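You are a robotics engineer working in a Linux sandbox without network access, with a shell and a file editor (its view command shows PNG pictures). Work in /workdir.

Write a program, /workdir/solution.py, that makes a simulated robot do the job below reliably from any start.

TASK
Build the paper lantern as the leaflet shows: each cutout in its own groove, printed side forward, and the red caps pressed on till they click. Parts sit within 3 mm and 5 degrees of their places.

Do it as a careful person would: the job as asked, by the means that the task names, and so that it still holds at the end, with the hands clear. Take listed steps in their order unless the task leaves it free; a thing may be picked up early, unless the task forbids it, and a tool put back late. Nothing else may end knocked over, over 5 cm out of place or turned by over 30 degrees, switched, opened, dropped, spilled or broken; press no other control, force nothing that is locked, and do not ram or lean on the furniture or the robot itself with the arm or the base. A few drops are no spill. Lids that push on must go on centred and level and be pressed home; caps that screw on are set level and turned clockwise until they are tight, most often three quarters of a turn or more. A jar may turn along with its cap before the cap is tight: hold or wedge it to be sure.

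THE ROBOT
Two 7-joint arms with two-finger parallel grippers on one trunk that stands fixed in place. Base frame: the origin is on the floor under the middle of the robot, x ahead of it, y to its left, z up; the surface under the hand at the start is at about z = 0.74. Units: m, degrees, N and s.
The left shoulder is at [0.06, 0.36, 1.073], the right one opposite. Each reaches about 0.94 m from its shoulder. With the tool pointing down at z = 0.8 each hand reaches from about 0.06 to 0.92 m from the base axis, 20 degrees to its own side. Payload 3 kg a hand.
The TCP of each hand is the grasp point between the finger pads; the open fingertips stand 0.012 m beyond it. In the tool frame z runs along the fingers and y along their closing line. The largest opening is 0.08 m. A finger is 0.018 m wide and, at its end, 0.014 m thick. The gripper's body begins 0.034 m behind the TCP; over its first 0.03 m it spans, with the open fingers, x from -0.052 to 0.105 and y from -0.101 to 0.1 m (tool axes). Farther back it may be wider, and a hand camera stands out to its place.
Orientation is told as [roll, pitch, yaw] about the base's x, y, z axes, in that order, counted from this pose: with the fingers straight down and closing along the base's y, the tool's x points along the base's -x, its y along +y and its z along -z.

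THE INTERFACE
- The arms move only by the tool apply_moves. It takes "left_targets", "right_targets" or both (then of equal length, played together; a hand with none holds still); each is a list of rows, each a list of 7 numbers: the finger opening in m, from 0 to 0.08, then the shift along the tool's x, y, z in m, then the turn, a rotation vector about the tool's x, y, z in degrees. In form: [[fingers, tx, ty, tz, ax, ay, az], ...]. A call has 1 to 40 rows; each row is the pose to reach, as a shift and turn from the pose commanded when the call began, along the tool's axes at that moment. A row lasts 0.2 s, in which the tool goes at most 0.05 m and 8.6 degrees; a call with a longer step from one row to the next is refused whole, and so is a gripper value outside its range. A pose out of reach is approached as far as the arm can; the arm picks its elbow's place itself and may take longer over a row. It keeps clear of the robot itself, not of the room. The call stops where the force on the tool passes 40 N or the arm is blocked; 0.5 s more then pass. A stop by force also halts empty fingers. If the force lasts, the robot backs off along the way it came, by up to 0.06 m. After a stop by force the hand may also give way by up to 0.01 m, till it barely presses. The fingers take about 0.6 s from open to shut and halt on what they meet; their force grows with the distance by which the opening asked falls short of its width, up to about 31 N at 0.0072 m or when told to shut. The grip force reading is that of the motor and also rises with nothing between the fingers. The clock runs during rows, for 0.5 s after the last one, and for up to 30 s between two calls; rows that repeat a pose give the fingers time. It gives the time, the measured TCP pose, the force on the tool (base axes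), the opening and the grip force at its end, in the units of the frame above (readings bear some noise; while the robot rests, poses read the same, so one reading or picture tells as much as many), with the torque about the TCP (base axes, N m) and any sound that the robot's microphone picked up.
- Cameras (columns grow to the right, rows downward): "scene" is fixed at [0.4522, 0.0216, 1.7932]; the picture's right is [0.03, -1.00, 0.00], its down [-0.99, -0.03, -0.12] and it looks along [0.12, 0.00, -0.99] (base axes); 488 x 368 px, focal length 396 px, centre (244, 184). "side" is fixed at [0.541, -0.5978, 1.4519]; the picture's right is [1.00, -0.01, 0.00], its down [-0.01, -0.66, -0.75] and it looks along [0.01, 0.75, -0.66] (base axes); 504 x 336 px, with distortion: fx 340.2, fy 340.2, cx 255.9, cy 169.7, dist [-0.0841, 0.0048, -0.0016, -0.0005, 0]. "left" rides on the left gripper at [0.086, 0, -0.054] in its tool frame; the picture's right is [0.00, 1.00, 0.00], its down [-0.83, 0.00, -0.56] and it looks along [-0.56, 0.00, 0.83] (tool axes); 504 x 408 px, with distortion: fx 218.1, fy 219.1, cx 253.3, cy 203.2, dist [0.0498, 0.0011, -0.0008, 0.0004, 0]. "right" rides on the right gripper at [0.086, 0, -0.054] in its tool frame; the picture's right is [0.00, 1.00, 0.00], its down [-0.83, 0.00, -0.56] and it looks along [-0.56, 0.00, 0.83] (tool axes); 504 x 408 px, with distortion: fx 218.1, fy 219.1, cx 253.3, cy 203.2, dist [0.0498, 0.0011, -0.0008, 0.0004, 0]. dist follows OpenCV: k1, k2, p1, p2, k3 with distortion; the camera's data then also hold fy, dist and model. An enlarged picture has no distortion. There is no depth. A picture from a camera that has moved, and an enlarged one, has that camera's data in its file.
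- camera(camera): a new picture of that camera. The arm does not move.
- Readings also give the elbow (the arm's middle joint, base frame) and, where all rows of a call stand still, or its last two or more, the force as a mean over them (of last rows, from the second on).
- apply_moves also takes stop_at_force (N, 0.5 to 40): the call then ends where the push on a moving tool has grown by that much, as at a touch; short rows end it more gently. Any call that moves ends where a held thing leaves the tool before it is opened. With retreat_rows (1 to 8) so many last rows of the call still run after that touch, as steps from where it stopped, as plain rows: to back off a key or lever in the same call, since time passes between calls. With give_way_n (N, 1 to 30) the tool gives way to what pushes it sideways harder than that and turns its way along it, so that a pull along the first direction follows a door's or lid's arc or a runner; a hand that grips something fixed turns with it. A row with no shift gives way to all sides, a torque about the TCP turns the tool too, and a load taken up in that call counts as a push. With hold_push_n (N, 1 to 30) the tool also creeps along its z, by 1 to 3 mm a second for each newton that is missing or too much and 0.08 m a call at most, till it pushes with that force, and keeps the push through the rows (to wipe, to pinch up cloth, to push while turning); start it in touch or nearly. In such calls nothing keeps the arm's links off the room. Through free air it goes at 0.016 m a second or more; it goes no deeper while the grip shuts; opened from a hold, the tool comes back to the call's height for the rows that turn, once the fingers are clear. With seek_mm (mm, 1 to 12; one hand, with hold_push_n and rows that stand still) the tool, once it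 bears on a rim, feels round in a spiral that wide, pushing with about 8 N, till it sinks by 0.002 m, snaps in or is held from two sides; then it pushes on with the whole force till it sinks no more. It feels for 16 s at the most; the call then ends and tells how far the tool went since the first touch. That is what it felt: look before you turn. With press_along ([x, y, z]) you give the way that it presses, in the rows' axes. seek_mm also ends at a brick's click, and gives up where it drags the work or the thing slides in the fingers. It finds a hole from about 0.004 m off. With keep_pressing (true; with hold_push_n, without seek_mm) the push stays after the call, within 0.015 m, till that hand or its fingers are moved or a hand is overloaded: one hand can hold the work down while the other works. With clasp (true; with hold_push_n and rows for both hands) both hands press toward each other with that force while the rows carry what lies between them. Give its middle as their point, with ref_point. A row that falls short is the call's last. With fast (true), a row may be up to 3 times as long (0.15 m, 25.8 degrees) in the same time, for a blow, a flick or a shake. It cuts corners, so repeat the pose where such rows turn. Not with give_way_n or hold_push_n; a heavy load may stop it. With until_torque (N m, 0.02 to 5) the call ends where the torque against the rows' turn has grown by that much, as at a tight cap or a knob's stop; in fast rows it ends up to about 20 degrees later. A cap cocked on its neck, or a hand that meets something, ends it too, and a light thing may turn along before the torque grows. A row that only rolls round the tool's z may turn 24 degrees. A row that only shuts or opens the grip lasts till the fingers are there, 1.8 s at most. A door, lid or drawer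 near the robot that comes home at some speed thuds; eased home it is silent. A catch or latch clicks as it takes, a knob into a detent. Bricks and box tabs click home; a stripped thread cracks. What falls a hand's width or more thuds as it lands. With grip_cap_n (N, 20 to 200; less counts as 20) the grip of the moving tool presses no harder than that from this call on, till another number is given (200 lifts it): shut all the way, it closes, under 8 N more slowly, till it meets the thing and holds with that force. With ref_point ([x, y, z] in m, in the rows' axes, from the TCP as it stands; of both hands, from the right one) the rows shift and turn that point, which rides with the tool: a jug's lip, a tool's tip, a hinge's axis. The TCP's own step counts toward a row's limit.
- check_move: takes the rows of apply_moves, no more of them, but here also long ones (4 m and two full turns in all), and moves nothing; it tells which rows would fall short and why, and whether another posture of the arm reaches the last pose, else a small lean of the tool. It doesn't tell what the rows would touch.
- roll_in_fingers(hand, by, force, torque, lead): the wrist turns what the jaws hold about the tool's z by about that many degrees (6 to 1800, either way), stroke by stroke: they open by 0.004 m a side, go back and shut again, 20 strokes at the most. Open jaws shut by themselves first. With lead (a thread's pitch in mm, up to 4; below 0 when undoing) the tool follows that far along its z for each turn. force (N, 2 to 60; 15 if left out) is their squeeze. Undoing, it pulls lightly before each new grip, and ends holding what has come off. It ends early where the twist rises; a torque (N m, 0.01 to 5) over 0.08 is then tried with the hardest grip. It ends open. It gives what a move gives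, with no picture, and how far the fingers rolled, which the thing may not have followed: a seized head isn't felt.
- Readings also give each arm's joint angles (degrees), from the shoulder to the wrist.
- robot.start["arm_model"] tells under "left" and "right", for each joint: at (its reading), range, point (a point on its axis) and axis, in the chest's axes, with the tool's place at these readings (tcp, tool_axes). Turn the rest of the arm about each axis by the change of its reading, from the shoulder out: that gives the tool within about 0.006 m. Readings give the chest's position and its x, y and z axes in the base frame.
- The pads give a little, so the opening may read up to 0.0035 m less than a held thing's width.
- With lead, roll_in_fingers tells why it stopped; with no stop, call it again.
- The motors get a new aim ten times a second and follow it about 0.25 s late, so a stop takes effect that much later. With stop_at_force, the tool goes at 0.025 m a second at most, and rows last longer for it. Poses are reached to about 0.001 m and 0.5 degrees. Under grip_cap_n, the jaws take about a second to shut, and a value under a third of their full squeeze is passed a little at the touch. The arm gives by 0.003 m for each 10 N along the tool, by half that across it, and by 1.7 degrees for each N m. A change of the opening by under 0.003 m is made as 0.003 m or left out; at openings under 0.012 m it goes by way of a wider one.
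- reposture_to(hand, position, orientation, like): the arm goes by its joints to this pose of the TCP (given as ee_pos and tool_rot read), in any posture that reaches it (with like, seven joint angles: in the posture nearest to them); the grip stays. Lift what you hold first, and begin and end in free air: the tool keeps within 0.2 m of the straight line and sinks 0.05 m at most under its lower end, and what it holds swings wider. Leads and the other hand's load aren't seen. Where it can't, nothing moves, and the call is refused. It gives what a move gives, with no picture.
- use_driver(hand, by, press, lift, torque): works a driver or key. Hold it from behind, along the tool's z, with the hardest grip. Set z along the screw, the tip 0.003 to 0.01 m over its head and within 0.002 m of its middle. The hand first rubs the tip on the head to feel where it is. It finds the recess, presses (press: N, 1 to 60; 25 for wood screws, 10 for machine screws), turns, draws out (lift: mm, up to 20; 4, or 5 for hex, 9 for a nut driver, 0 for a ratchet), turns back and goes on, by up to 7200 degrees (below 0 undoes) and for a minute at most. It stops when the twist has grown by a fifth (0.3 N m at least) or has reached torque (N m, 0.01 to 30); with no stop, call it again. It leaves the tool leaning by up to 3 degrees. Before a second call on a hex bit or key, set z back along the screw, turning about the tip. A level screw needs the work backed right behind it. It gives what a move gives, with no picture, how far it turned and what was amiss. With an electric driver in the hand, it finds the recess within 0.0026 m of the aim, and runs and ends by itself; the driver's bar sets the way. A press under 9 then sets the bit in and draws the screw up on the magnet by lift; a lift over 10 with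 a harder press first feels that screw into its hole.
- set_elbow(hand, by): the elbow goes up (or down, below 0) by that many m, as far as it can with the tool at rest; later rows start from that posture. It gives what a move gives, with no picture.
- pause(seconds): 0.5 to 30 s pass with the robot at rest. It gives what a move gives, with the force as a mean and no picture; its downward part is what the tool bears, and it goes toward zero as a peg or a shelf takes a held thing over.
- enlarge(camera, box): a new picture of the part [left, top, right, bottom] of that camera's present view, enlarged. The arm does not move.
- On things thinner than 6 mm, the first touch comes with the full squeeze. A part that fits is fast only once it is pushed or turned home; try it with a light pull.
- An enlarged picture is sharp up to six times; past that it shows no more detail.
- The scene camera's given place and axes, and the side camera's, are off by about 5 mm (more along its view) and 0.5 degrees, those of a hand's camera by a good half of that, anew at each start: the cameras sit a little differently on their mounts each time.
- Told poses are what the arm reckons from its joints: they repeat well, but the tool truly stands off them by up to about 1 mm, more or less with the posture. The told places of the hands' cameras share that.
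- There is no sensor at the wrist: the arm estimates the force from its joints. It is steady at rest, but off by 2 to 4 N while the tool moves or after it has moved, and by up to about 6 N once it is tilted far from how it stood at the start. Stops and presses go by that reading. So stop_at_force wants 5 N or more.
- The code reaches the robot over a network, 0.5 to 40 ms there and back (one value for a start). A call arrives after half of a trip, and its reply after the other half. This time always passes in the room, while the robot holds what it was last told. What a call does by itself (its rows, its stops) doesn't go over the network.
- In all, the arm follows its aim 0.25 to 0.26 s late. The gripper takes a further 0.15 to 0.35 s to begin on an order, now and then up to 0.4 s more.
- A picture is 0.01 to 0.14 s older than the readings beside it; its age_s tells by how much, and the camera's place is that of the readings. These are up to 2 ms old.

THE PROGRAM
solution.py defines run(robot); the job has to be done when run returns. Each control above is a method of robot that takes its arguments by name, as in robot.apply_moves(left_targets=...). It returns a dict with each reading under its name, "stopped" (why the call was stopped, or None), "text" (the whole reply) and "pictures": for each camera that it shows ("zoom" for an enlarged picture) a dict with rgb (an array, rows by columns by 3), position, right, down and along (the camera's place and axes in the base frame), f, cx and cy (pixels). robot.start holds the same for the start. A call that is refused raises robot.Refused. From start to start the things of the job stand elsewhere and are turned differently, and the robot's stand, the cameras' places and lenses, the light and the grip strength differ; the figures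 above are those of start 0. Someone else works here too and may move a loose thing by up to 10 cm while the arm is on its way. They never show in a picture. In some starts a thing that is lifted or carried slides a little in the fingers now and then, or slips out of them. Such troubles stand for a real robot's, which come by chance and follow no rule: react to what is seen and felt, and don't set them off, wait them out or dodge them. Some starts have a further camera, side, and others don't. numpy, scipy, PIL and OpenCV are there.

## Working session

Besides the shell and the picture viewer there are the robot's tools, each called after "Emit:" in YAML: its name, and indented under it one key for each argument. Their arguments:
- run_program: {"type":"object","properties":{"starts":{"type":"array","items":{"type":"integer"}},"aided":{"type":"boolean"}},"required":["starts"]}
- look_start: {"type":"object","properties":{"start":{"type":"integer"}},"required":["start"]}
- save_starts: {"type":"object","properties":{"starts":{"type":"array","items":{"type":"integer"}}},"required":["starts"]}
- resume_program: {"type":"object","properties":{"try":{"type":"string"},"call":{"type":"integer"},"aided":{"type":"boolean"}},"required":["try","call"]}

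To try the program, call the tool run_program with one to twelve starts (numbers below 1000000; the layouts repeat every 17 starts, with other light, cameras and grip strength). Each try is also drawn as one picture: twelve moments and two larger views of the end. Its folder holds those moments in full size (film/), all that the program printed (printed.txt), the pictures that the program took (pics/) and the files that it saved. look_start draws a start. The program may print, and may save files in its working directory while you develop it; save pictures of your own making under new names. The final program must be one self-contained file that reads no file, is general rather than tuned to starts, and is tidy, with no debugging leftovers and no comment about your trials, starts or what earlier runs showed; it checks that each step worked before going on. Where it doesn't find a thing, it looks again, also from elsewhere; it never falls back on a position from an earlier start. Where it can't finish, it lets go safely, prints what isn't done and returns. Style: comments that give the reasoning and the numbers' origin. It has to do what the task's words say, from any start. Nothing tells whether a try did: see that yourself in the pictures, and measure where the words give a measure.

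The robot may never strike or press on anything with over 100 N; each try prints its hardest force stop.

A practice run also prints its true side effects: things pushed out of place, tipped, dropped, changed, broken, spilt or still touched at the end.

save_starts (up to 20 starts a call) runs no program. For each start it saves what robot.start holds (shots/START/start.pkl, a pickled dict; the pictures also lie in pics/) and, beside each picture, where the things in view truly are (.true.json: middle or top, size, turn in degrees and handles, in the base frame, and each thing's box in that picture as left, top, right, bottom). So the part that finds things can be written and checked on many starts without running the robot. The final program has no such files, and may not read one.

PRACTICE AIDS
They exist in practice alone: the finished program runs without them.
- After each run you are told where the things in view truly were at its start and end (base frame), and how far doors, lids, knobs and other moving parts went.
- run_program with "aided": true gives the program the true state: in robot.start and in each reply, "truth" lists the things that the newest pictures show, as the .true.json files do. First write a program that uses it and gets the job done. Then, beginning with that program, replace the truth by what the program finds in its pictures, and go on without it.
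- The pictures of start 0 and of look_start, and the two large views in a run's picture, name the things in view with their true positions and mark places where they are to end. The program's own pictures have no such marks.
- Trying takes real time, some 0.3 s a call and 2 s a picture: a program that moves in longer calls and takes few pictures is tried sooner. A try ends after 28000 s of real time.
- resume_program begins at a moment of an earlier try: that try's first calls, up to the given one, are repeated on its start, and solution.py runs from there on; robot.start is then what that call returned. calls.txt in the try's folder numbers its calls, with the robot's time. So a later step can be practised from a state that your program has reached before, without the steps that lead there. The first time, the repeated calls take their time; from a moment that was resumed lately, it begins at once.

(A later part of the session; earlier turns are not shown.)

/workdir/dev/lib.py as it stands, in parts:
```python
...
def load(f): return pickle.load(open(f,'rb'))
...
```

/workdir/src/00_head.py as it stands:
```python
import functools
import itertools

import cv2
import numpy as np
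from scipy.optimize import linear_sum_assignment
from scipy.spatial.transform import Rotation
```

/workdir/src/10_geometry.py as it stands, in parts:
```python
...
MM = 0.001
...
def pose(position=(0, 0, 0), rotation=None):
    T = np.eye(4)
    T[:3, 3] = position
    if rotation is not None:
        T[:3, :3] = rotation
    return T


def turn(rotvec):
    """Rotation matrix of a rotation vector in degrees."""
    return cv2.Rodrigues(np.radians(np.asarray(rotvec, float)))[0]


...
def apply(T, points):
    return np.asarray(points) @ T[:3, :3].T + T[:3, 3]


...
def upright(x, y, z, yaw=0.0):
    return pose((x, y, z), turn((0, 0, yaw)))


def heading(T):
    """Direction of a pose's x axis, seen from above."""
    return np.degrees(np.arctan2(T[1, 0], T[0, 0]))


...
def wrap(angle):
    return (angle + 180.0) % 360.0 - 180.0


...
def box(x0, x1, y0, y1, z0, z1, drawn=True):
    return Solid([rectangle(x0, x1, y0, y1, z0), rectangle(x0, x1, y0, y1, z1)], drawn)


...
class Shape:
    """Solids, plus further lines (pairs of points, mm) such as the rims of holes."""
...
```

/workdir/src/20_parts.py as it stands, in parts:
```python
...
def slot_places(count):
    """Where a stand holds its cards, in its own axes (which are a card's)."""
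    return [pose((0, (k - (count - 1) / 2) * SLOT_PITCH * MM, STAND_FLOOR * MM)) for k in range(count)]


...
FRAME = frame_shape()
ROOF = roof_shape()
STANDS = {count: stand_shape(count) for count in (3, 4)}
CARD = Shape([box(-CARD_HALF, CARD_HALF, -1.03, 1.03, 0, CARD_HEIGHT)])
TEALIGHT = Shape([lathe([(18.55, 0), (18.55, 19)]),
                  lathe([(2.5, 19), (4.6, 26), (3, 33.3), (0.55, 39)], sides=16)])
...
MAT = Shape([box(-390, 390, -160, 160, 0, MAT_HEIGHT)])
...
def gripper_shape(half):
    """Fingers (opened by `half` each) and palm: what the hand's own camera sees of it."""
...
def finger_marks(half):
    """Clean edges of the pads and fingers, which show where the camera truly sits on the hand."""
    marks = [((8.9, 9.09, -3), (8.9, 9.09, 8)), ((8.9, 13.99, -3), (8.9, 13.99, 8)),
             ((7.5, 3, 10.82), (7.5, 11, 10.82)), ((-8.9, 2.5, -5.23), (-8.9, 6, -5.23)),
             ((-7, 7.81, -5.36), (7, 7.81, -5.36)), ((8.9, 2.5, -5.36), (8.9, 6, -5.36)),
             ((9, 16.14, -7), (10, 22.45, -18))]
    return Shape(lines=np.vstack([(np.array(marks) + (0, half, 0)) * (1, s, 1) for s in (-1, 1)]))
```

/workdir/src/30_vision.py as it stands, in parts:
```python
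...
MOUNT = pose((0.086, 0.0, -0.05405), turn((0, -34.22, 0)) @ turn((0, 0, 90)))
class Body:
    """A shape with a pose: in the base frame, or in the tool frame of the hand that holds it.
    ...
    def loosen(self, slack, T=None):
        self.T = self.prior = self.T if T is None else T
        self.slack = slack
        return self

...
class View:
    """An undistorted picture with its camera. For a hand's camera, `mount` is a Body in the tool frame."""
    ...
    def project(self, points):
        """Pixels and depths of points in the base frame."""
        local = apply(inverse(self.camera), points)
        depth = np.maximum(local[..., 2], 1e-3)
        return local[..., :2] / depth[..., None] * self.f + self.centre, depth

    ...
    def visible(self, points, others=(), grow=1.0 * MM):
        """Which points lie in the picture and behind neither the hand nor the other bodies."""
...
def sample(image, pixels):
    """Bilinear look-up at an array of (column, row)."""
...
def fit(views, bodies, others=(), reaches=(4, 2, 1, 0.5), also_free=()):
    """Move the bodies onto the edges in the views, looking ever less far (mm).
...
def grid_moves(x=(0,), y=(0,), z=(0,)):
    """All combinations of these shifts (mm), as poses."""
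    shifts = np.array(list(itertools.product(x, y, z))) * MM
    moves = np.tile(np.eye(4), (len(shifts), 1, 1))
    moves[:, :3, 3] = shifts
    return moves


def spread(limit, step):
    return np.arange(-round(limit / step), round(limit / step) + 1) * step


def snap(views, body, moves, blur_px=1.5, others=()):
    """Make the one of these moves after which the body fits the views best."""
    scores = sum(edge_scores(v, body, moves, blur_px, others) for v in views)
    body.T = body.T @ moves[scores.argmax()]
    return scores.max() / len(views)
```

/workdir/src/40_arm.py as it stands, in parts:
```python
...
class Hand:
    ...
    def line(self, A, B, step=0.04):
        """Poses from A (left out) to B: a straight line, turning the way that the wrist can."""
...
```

View /workdir/v/t.png

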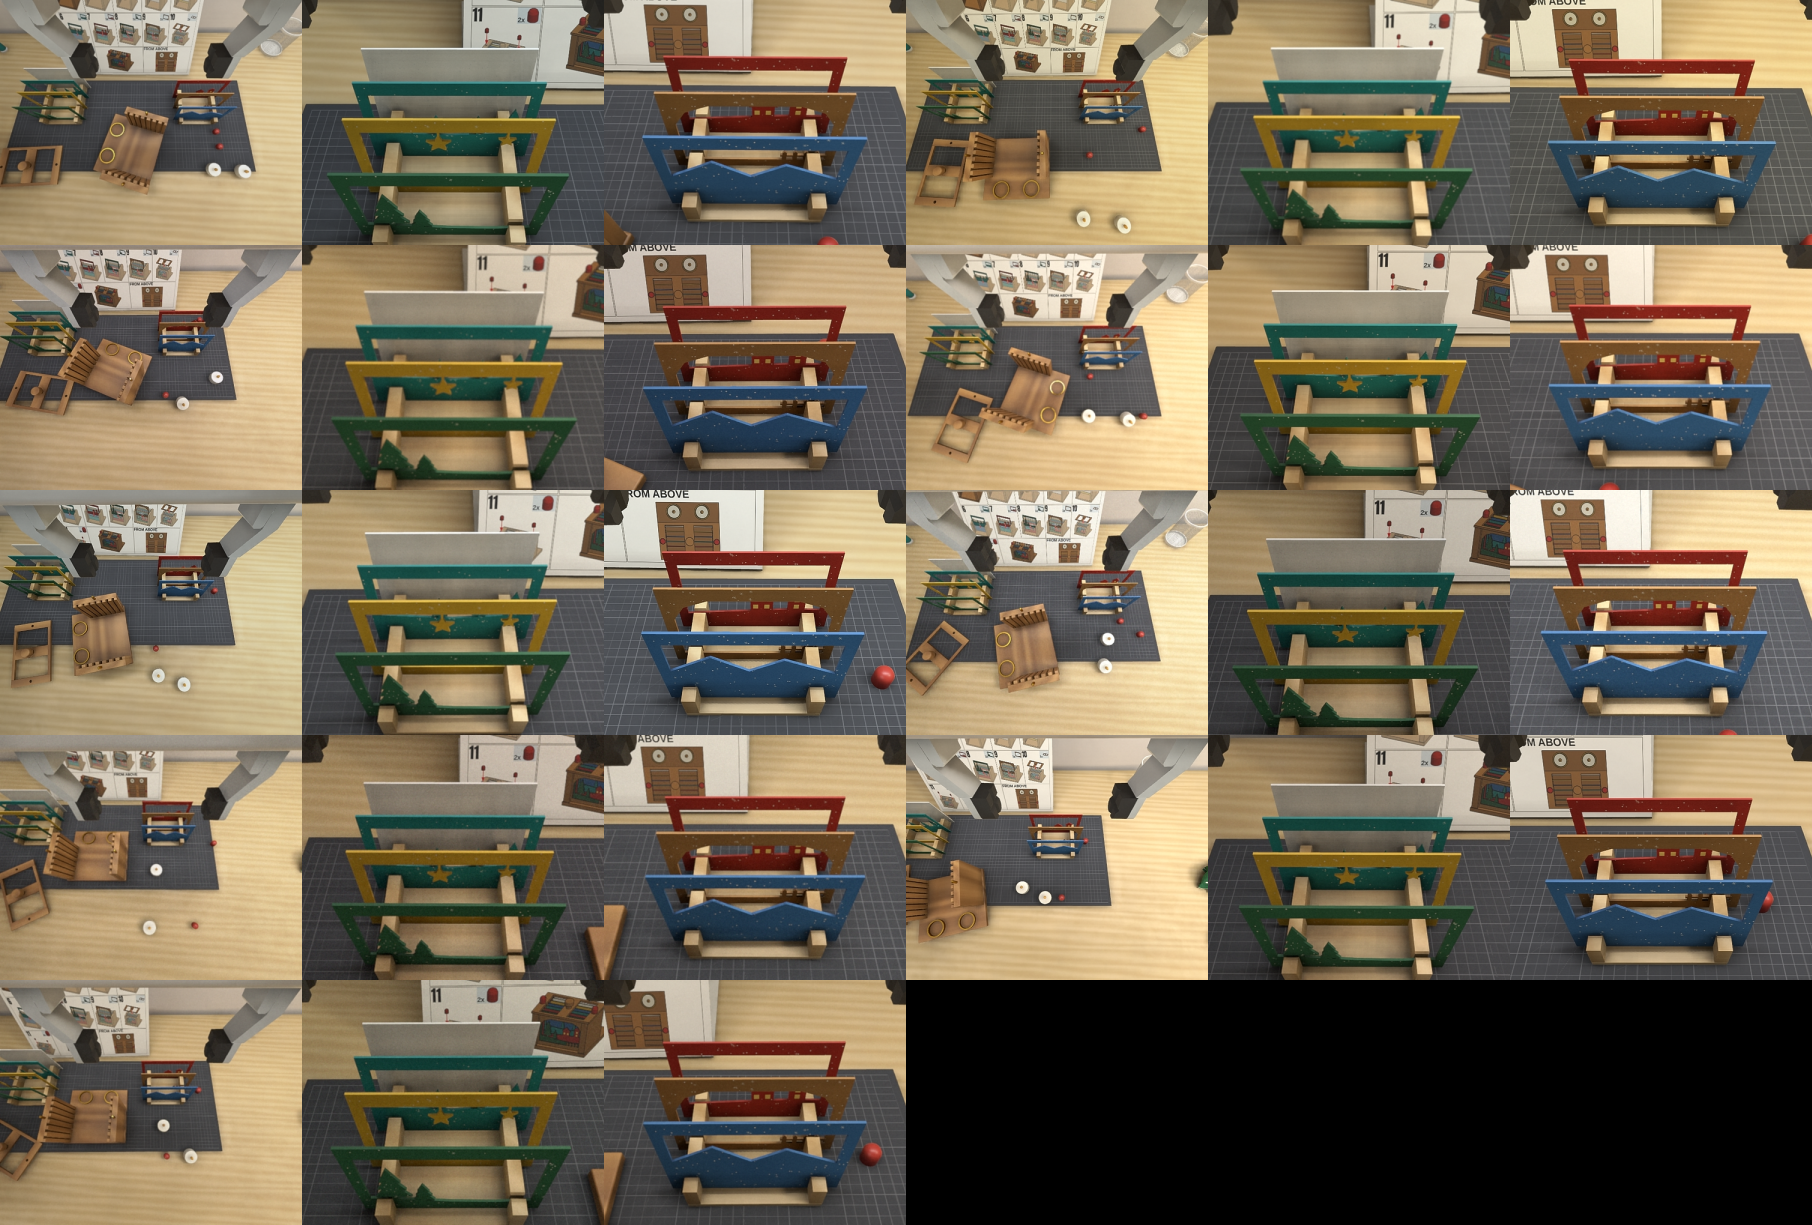

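```bash
cd /workdir; sed -i 's/^from scipy.optimize import linear_sum_assignment/from scipy import fft, ndimage\nfrom scipy.optimize import linear_sum_assignment/' src/00_head.py
cat > src/35_search.py <<'E'

class PlanView:
    """Pictures redrawn as from straight above, for finding a shape wherever and however it is turned."""

    CELL, CORNER, CELLS = 2 * MM, np.array([0.25, -0.6]), (400, 640)    # what the two arms reach

    def __init__(self, views):
        self.views, self.spectra = views, {}
        self.places = self.CORNER + np.stack(np.indices(self.CELLS), -1) * self.CELL

    def redrawn(self, view, z):
        """The picture as if all of it lay at the level z, and which cells it covers."""
        points = np.dstack([self.places, np.full(self.CELLS, z)])
        pixels = view.project(points)[0]
        coarse = view.visible(points[2::4, 2::4].reshape(-1, 3), grow=3 * MM).reshape(np.array(self.CELLS) // 4)
        return sample(view.smooth, pixels), np.kron(ndimage.binary_erosion(coarse), np.ones((4, 4), bool))

    def spectrum(self, z):
        """Edges at the level z, as complex numbers of twice their direction: so both sides of a
        line agree, and edges that cross (the mat's grid, clutter) cancel."""
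        key = round(z / MM)
        if key not in self.spectra:
            field, count = 0, 0.5
            for view in self.views:
                image, covered = self.redrawn(view, z)
                g = (cv2.Sobel(image, cv2.CV_32F, 0, 1) + 1j * cv2.Sobel(image, cv2.CV_32F, 1, 0)) / 8
                field = field + covered * (g * g).sum(2) / ((np.abs(g) ** 2).sum(2) + 10.0 ** 2)
                count = count + covered
            self.spectra[key] = fft.fft2(ndimage.gaussian_filter(field / count, 1.3).astype(np.complex64))
        return self.spectra[key]

    def search(self, shape, z, yaws, count):
        """The upright poses at which the shape's level rims lie best on edges, best first."""
        rim = shape.sharp & (np.abs(shape.a[:, 2] - shape.b[:, 2]) < 1e-6) & (
            np.maximum(shape.n1[:, 2], shape.n2[:, 2]) > 0.9)
        a, b = shape.a[rim], shape.b[rim]
        counts = np.ceil(np.linalg.norm(b - a, axis=1) / self.CELL).astype(int)
        along = np.concatenate([(np.arange(c) + 0.5) / c for c in counts])
        steps = np.repeat(b - a, counts, axis=0)
        points = np.repeat(a, counts, axis=0) + along[:, None] * steps
        normals = -np.exp(2j * np.arctan2(steps[:, 1], steps[:, 0]))
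        weights = np.linalg.norm(steps, axis=1) / np.repeat(counts, counts)
        levels = np.round(points[:, 2], 4)
        best, best_yaw = np.full(self.CELLS, -1.0), np.zeros(self.CELLS)
        for yaw in yaws:
            cells = np.round(apply(upright(0, 0, 0, yaw), points)[:, :2] / self.CELL).astype(int)
            product = 0
            for level in np.unique(levels):
                here, template = levels == level, np.zeros(self.CELLS, np.complex64)
                np.add.at(template, tuple(cells[here].T), (weights * normals)[here] * np.exp(2j * np.radians(yaw)))
                product = product + self.spectrum(z + level) * np.conj(fft.fft2(template))
            score = fft.ifft2(product).real / weights.sum()
            best_yaw[score > best], best = yaw, np.maximum(best, score)
        peaks = np.argwhere(best == ndimage.maximum_filter(best, 9))
        peaks = sorted(map(tuple, peaks), key=lambda cell: -best[cell])[:count]
        self.scores = [best[c] for c in peaks]
        return [upright(*self.places[cell], z, best_yaw[cell]) for cell in peaks]
E
cat > dev/t_search.py <<'E'
import sys,time; sys.path.insert(0,'dev')
from lib import *
def racks(n): return Shape(STANDS[n].solids+[box(-75,75,T[1,3]/MM-1,T[1,3]/MM+1,6,110) for T in slot_places(n)])
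def views(o):
    M={h:Body(None,MOUNT,(3,3,3,.4,.4,.4)) for h in 'LR'}
    V={k:View(o[k],M[k[0]],[Body(gripper_shape(40),np.eye(4),hand=1)]) for k in ('L1','R1','R2','Lf','Rf')}
    for h in 'LR':
        b=Body(finger_marks(40),np.eye(4),hand=1); v=V[h+'f']; v.blockers=[]
        fit([v],[b],reaches=(4,3,2,1,.5),also_free=[M[h]])
    return [V[k] for k in ('L1','R1','R2')],M
if __name__=='__main__':
  for s in (18,19,21,22,23,24,27,28,32):
    o=load(f'runs/009_start{s}/survey.pkl'); V,M=views(o)
    P=PlanView(V); print('==',s)
    for name,sh,z,yaws in (('project board',MAT,.74,np.arange(0,180,1.5)),('lantern frame',FRAME,.748,np.arange(0,360,4)),('roof frame',ROOF,.746,np.arange(0,180,4)),('card stand',racks(4),.748,np.arange(0,180,4)),('card stand',racks(3),.748,np.arange(0,180,4)),('battery tealight',TEALIGHT,.745,[0])):
        t=time.time(); C=P.search(sh,z,yaws,4); t=time.time()-t
        tr=[x for x in o['truth'] if x['name']==name]
        out=[]
        for T,sc in zip(C,P.scores):
            c=apply(T,[0,.029*(sh is FRAME),0]); x=min(tr,key=lambda x:np.linalg.norm(np.array(x['centre'][:2])-c[:2]))
            out.append(f"{sc:.2f}:{np.linalg.norm(np.array(x['centre'][:2])-c[:2])*1000:.0f}/{(wrap(heading(T)-x['yaw']) if sh is FRAME else wrap(2*(heading(T)-x['yaw']))/2):.0f}")
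        print(f'{name[:8]} {t:.1f}s',*out,end=' | ')
    print()
E
python dev/t_search.py
```

```text
== 18
project  0.9s 0.32:6/0 0.23:56/-2 0.21:28/-2 0.21:255/0 | lantern  1.5s 0.23:5/1 0.14:5/-179 0.13:142/-151 0.12:123/-179 | roof fra 0.5s 0.26:7/0 0.18:570/0 0.17:544/-4 0.17:587/0 | card sta 0.8s 0.24:18/-2 0.24:22/-2 0.20:5/2 0.20:27/-2 | card sta 0.3s 0.30:2/-2 0.25:15/-2 0.24:36/-2 0.22:20/2 | battery  0.3s 0.51:4/-37 0.50:6/-3 0.42:325/-37 0.40:321/-37 | 
== 19
project  0.7s 0.44:4/0 0.29:264/0 0.27:68/0 0.27:32/0 | lantern  1.6s 0.22:4/0 0.14:353/88 0.13:17/84 0.12:17/-88 | roof fra 0.6s 0.32:2/-1 0.22:20/-1 0.19:76/-1 0.18:54/-1 | card sta 0.9s 0.30:3/2 0.27:23/2 0.26:17/2 0.24:41/2 | card sta 0.5s 0.34:5/2 0.32:23/2 0.29:19/2 0.28:10/-2 | battery  0.3s 0.52:5/51 0.51:157/51 0.49:4/64 0.43:236/51 | 
== 21
project  0.7s 0.44:4/0 0.28:94/0 0.28:30/0 0.27:70/0 | lantern  1.5s 0.24:5/0 0.13:4/-180 0.12:266/-68 0.12:257/12 | roof fra 0.7s 0.35:4/-1 0.19:79/-1 0.19:496/11 0.18:20/-1 | card sta 0.9s 0.30:4/-2 0.26:43/-2 0.22:23/2 0.21:17/-2 | card sta 0.5s 0.34:23/-2 0.30:3/2 0.27:17/-2 0.24:63/-2 | battery  0.3s 0.63:1/86 0.54:2/-54 0.36:207/-54 0.26:470/-54 | 
== 22
project  0.8s 0.44:3/0 0.25:90/0 0.25:56/0 0.25:106/0 | lantern  1.8s 0.28:2/-2 0.17:2/178 0.17:120/-178 0.14:22/178 | roof fra 0.6s 0.32:2/1 0.21:22/1 0.18:598/17 0.18:488/-75 | card sta 1.0s 0.30:2/2 0.26:41/-2 0.26:21/-2 0.25:19/2 | card sta 0.5s 0.33:21/2 0.32:4/-2 0.29:21/2 0.22:39/2 | battery  0.3s 0.58:2/79 0.53:2/-8 0.47:123/79 0.41:116/79 | 
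== 23
project  0.7s 0.40:0/0 0.27:30/0 0.26:58/0 0.25:78/0 | lantern  1.6s 0.19:1/0 0.13:125/-180 0.12:333/168 0.11:186/176 | roof fra 0.6s 0.24:4/-1 0.16:25/3 0.15:555/79 0.14:538/-9 | card sta 0.8s 0.27:5/-2 0.23:43/-2 0.21:19/2 0.19:21/2 | card sta 0.4s 0.29:23/-2 0.28:1/2 0.25:17/-2 0.21:41/2 | battery  0.3s 0.51:2/-8 0.51:4/54 0.42:283/54 0.33:240/54 | 
== 24
project  1.0s 0.34:8/0 0.23:64/0 0.22:258/-2 0.20:272/-2 | lantern  1.7s 0.23:7/-1 0.15:11/179 0.14:7/179 0.14:177/155 | roof fra 0.6s 0.23:7/-2 0.18:536/-54 0.17:565/-54 0.17:554/-54 | card sta 0.9s 0.25:22/-2 0.25:18/-2 0.20:6/-2 0.20:30/-2 | card sta 0.5s 0.32:6/-2 0.26:20/-2 0.25:9/-2 0.24:37/-2 | battery  0.3s 0.58:7/70 0.52:10/-78 0.36:322/-78 0.34:294/-78 | 
== 27
project  0.8s 0.50:3/0 0.34:28/0 0.32:74/0 0.32:88/0 | lantern  1.6s 0.22:1/-2 0.14:3/-178 0.12:254/86 0.11:259/78 | roof fra 0.8s 0.29:1/2 0.20:551/62 0.19:518/62 0.19:506/62 | card sta 1.1s 0.30:3/-2 0.26:23/2 0.25:43/-2 0.24:17/2 | card sta 0.5s 0.34:3/-2 0.32:23/-2 0.27:19/-2 0.23:43/2 | battery  0.3s 0.54:0/-56 0.45:1/34 0.32:183/34 0.27:478/34 | 
== 28
project  0.9s 0.40:5/0 0.28:42/0 0.27:34/0 0.26:106/0 | lantern  1.9s 0.20:2/1 0.18:273/-107 0.16:327/-95 0.16:273/-115 | roof fra 0.7s 0.23:3/1 0.17:564/73 0.16:555/77 0.16:514/77 | card sta 1.0s 0.28:4/-2 0.26:25/-2 0.26:16/-2 0.23:43/-2 | card sta 0.6s 0.34:6/-2 0.29:23/-2 0.28:19/-2 0.23:36/-2 | battery  0.3s 0.45:8/-10 0.43:6/13 0.41:177/13 0.34:258/13 | 
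== 32
project  0.9s 0.49:3/0 0.32:72/0 0.31:88/0 0.31:102/0 | lantern  2.1s 0.22:3/2 0.13:113/-178 0.12:180/-90 0.12:3/-178 | roof fra 0.8s 0.29:4/0 0.17:523/28 0.17:18/0 0.16:484/32 | card sta 1.2s 0.30:2/-2 0.28:16/-2 0.27:17/2 0.26:23/2 | card sta 0.6s 0.34:4/2 0.31:19/-2 0.30:23/-2 0.27:28/-2 | battery  0.3s 0.62:2/-78 0.55:1/-28 0.40:194/-78 0.29:269/-78 | 
```

```bash
cd /workdir; cat > dev/t_search2.py <<'E'
import sys,time; sys.path.insert(0,'dev')
from t_search import *
FLAT=(8,8,3,.5,.5,4)
for s in (18,19,21,22,23,24,27,28,32):
    o=load(f'runs/009_start{s}/survey.pkl'); V,M=views(o)
    P=PlanView(V); print('==',s)
    found=[]
    for name,sh,z,yaws,n in (('project board',MAT,.74,np.arange(0,180,1.5),3),('lantern frame',FRAME,.748,np.arange(0,360,4),4),('card stand',racks(4),.748,np.arange(0,180,3),8),('card stand',racks(3),.748,np.arange(0,180,3),8),('roof frame',ROOF,.746,np.arange(0,180,4),4),('battery tealight',TEALIGHT,.745,[0],5)):
        t=time.time(); C=P.search(sh,z,yaws,n)
        tr=[x for x in o['truth'] if x['name']==name]
        out=[]
        for T in C:
            b=Body(sh,T,(8,8,5,4,4,4) if sh is ROOF else (5,5,5,15,15,.1) if sh is TEALIGHT else FLAT)
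            fit(V,[b],found,reaches=(7,4,2))
            c=apply(b.T,[0,.029*(sh is FRAME),0]); x=min(tr,key=lambda x:np.linalg.norm(np.array(x['centre'][:2])-c[:2]))
            out.append((b.support,f"{b.support:.2f}({b.seen}):{np.linalg.norm(np.array(x['centre'][:2])-c[:2])*1000:.0f}",b))
        out.sort(key=lambda x:-x[0]); b=out[0][2]; found.append(b)
        if sh is FRAME:
            vf=[View(o[h+'f'],M[h]) for h in 'LR']
            fit(V+vf,found+[Body(finger_marks(40),np.eye(4),hand=1)],reaches=(4,3,2,1,1),also_free=list(M.values()))
            P=PlanView(V); print('[cal %.2f %.2f]'%(found[0].support,b.support),end='')
        print(f'{name[:8]} {time.time()-t:.1f}s',*[x[1] for x in out[:4 if sh is TEALIGHT else 3]],end=' | ')
    print()
E
python dev/t_search2.py
```

```text
== 18
project  1.0s 0.60(209):55 0.59(200):7 0.55(228):29 | [cal 0.69 0.64]lantern  2.9s 0.54(954):4 0.45(993):122 0.41(977):141 | card sta 1.6s 0.67(349):22 0.64(395):19 0.63(329):5 | card sta 0.9s 0.75(4):39 0.67(36):6 0.64(275):16 | roof fra 0.9s 0.73(330):6 0.57(147):564 0.55(98):585 | battery  0.6s 0.90(156):6 0.87(163):7 0.56(116):330 0.47(172):420 | 
== 19
project  0.9s 0.80(199):5 0.66(205):261 0.54(224):67 | [cal 0.93 0.89]lantern  2.7s 0.70(853):3 0.43(858):355 0.39(1063):18 | card sta 1.7s 0.81(343):17 0.79(314):4 0.78(380):24 | card sta 1.1s 0.78(265):24 0.74(231):17 0.61(285):63 | roof fra 1.0s 0.87(390):4 0.52(269):75 0.48(385):19 | battery  0.6s 0.90(125):4 0.89(159):4 0.70(100):231 0.51(111):160 | 
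== 21
project  1.1s 0.74(274):2 0.63(268):31 0.61(285):96 | [cal 0.75 0.68]lantern  2.8s 0.70(934):4 0.41(710):267 0.37(953):4 | card sta 1.7s 0.76(254):2 0.73(377):19 0.68(396):22 | card sta 1.3s 0.81(314):1 0.65(328):42 0.58(132):20 | roof fra 1.0s 0.74(414):2 0.42(320):79 0.38(409):22 | battery  0.5s 0.91(163):6 0.88(149):1 0.77(43):289 0.52(87):216 | 
== 22
project  1.0s 0.85(200):2 0.70(203):90 0.69(207):56 | [cal 0.95 0.83]lantern  2.3s 0.80(1034):3 0.46(963):121 0.44(949):1 | card sta 1.4s 0.78(325):1 0.73(326):20 0.72(369):20 | card sta 0.9s 0.81(275):1 0.70(37):18 0.69(303):40 | roof fra 1.0s 0.91(418):1 0.47(389):22 0.41(288):594 | battery  0.6s 1.00(8):417 0.83(161):1 0.53(146):4 0.52(98):119 | 
== 23
project  1.0s 0.72(254):1 0.65(249):31 0.64(245):58 | [cal 0.84 0.64]lantern  2.9s 0.67(871):1 0.47(851):332 0.46(798):127 | card sta 1.6s 0.78(332):23 0.76(370):18 0.66(396):58 | card sta 1.0s 0.68(240):31 0.64(261):67 0.58(214):14 | roof fra 0.9s 0.67(402):3 0.65(48):536 0.48(414):25 | battery  0.5s 0.83(162):4 0.81(160):3 0.61(104):246 0.59(116):547 | 
== 24
project  1.0s 0.62(197):5 0.48(209):64 0.46(202):257 | [cal 0.71 0.72]lantern  2.8s 0.70(934):8 0.40(891):177 0.39(989):11 | card sta 1.5s 0.65(362):19 0.61(396):21 0.60(376):39 | card sta 1.2s 0.63(256):20 0.60(234):5 0.60(265):41 | roof fra 1.0s 0.67(383):6 0.62(158):537 0.50(151):555 | battery  0.6s 0.68(162):7 0.66(163):7 0.62(133):292 0.59(99):316 | 
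== 27
project  1.0s 0.83(225):1 0.67(236):27 0.62(240):78 | [cal 0.87 0.86]lantern  3.3s 0.78(927):2 0.41(1014):3 0.39(978):253 | card sta 1.8s 0.77(254):2 0.76(330):19 0.68(351):21 | card sta 1.6s 0.84(269):1 0.73(106):22 0.67(46):18 | roof fra 1.2s 0.88(418):1 0.53(411):23 0.35(261):551 | battery  0.7s 0.86(196):1 0.73(201):1 0.70(53):478 0.69(70):179 | 
== 28
project  1.4s 0.74(200):5 0.72(193):35 0.55(201):41 | [cal 0.65 0.84]lantern  2.6s 0.77(712):1 0.45(1053):272 0.44(1040):327 | card sta 1.5s 0.78(418):18 0.75(455):23 0.73(254):2 | card sta 1.0s 0.71(196):18 0.69(204):22 0.64(202):14 | roof fra 0.9s 0.87(126):2 0.68(41):577 0.49(170):21 | battery  0.5s 0.91(190):2 0.76(186):2 0.60(97):184 0.59(134):359 | 
== 32
project  0.9s 0.85(204):3 0.66(194):72 0.65(198):87 | [cal 0.97 0.85]lantern  2.3s 0.85(877):3 0.50(875):115 0.42(909):3 | card sta 1.4s 0.78(293):5 0.73(408):20 0.69(431):22 | card sta 1.1s 1.00(4):19 0.83(343):4 0.69(339):42 | roof fra 1.0s 0.93(317):4 0.49(320):19 0.43(278):23 | battery  0.6s 0.87(162):4 0.87(158):7 0.68(71):271 0.56(94):202 | 
```

```bash
cd /workdir; python - <<'E'
import sys; sys.path.insert(0,'dev')
from t_search import *
# card colours and specks in the close views, with cards placed by truth and fitted
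for s in (18,19,21,22,23,24,27,28,32):
    o=load(f'runs/009_start{s}/survey.pkl'); V,M=views(o); line=[]
    for n,h in ((4,'L'),(3,'R')):
        v=View(o['Sz%d'%n],M[h])
        S=[t for t in o['truth'] if t['name']=='card stand' and (t['size'][1]>.14)==(n==4)][0]
        T0=upright(S['centre'][0]+.03,S['centre'][1]-.004,.748,-90)
        res={}
        for k in (3,4):
            b=Body(racks(k),T0,(8,8,1,.5,.5,3)); 
            for it in range(2): sc=snap([v],b,grid_moves(spread(10,2),spread(60,2)),2.5)
            b.loosen(b.slack); fit([v],[b],reaches=(3,2,1,.5)); res[k]=(sc,b)
        b=res[n][1]; line.append(f"[{n}: {res[n][0]:.2f}/{res[n][1].support:.2f} vs {res[7-n][0]:.2f}/{res[7-n][1].support:.2f} err {np.linalg.norm(b.T[:2,3]-S['centre'][:2])*1000:.0f}]")
        st=Body(STANDS[n],b.T,(2,2,1,.3,.3,1)); C=[Body(CARD,b.T@p,(3,1,.5,3,.3,1)) for p in slot_places(n)]
        for c in C:
            snap([v],c,np.array([pose((0,0,0),turn((a,0,0))) for a in spread(6,.5)]),1.5,[st]+C); c.loosen(c.slack)
        fit([v],[st]+C,reaches=(2,1,.5))
        for c in C:
            X,Z=np.meshgrid(np.arange(-70,70,.3),np.arange(96.5,102.5,.3))
            px=v.project(apply(c.T,np.dstack([X,X*0-1.03,Z])*MM))[0]; im=sample(v.smooth,px); col=np.median(im.reshape(-1,3),0)
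            g=im.sum(2); hat=g-cv2.medianBlur(np.clip(g/3,0,255).astype(np.uint8),15)*3.
            line.append(f"{c.support:.2f} {np.round(col/col.sum(),2)[:2]} {np.percentile(hat,99.5)/g.mean():.2f}")
    print(s,*line)
E
```

```text
18 [4: 0.37/0.77 vs 0.28/0.59 err 6] 0.99 [0.23 0.48] 0.70 1.00 [0.5 0.4] 0.20 1.00 [0.13 0.46] 0.39 1.00 [0.35 0.34] 0.02 [3: 0.38/0.99 vs 0.33/0.88 err 4] 1.00 [0.19 0.34] 0.51 1.00 [0.49 0.34] 0.38 1.00 [0.68 0.19] 0.58
19 [4: 0.41/0.75 vs 0.39/0.70 err 1] 0.95 [0.25 0.47] 0.57 1.00 [0.51 0.39] 0.14 1.00 [0.14 0.46] 0.31 0.99 [0.36 0.34] 0.02 [3: 0.46/0.99 vs 0.39/0.86 err 4] 1.00 [0.2  0.35] 0.53 0.99 [0.5  0.34] 0.39 1.00 [0.69 0.19] 0.56
21 [4: 0.34/0.77 vs 0.29/0.60 err 7] 1.00 [0.25 0.48] 0.57 1.00 [0.52 0.39] 0.14 0.98 [0.14 0.46] 0.28 1.00 [0.37 0.34] 0.02 [3: 0.42/0.99 vs 0.36/0.88 err 1] 0.99 [0.19 0.33] 0.54 1.00 [0.5  0.33] 0.40 1.00 [0.69 0.18] 0.62
22 [4: 0.38/0.78 vs 0.32/0.71 err 2] 0.98 [0.25 0.47] 0.71 1.00 [0.53 0.39] 0.18 1.00 [0.15 0.46] 0.37 1.00 [0.37 0.34] 0.02 [3: 0.48/0.99 vs 0.41/0.86 err 1] 1.00 [0.2  0.34] 0.48 1.00 [0.5  0.34] 0.34 0.99 [0.68 0.19] 0.49
23 [4: 0.31/0.79 vs 0.31/0.75 err 7] 0.99 [0.24 0.47] 0.64 1.00 [0.51 0.39] 0.17 1.00 [0.14 0.45] 0.35 0.98 [0.36 0.34] 0.02 [3: 0.46/1.00 vs 0.40/0.87 err 2] 1.00 [0.19 0.34] 0.56 1.00 [0.48 0.34] 0.42 1.00 [0.67 0.19] 0.59
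24 [4: 0.33/0.78 vs 0.26/0.69 err 7] 0.99 [0.24 0.48] 0.75 1.00 [0.53 0.39] 0.19 1.00 [0.13 0.46] 0.36 1.00 [0.36 0.34] 0.03 [3: 0.42/0.97 vs 0.37/0.86 err 7] 1.00 [0.2  0.34] 0.53 1.00 [0.49 0.34] 0.38 1.00 [0.68 0.19] 0.57
27 [4: 0.38/0.79 vs 0.33/0.75 err 0] 0.99 [0.25 0.48] 0.66 1.00 [0.53 0.39] 0.18 1.00 [0.14 0.46] 0.34 0.99 [0.37 0.34] 0.03 [3: 0.47/0.98 vs 0.40/0.86 err 1] 0.99 [0.19 0.34] 0.45 1.00 [0.5  0.34] 0.35 1.00 [0.7  0.18] 0.50
28 [4: 0.35/0.77 vs 0.30/0.74 err 1] 0.98 [0.24 0.47] 0.69 1.00 [0.52 0.39] 0.19 1.00 [0.14 0.46] 0.36 0.98 [0.36 0.34] 0.02 [3: 0.41/1.00 vs 0.35/0.85 err 6] 1.00 [0.19 0.34] 0.55 1.00 [0.5  0.34] 0.41 1.00 [0.69 0.18] 0.62
32 [4: 0.34/0.77 vs 0.29/0.57 err 5] 0.98 [0.24 0.48] 0.62 1.00 [0.52 0.39] 0.17 1.00 [0.13 0.47] 0.38 1.00 [0.36 0.34] 0.03 [3: 0.46/0.95 vs 0.39/0.83 err 2] 0.99 [0.19 0.34] 0.51 1.00 [0.5  0.34] 0.36 1.00 [0.71 0.18] 0.55
```

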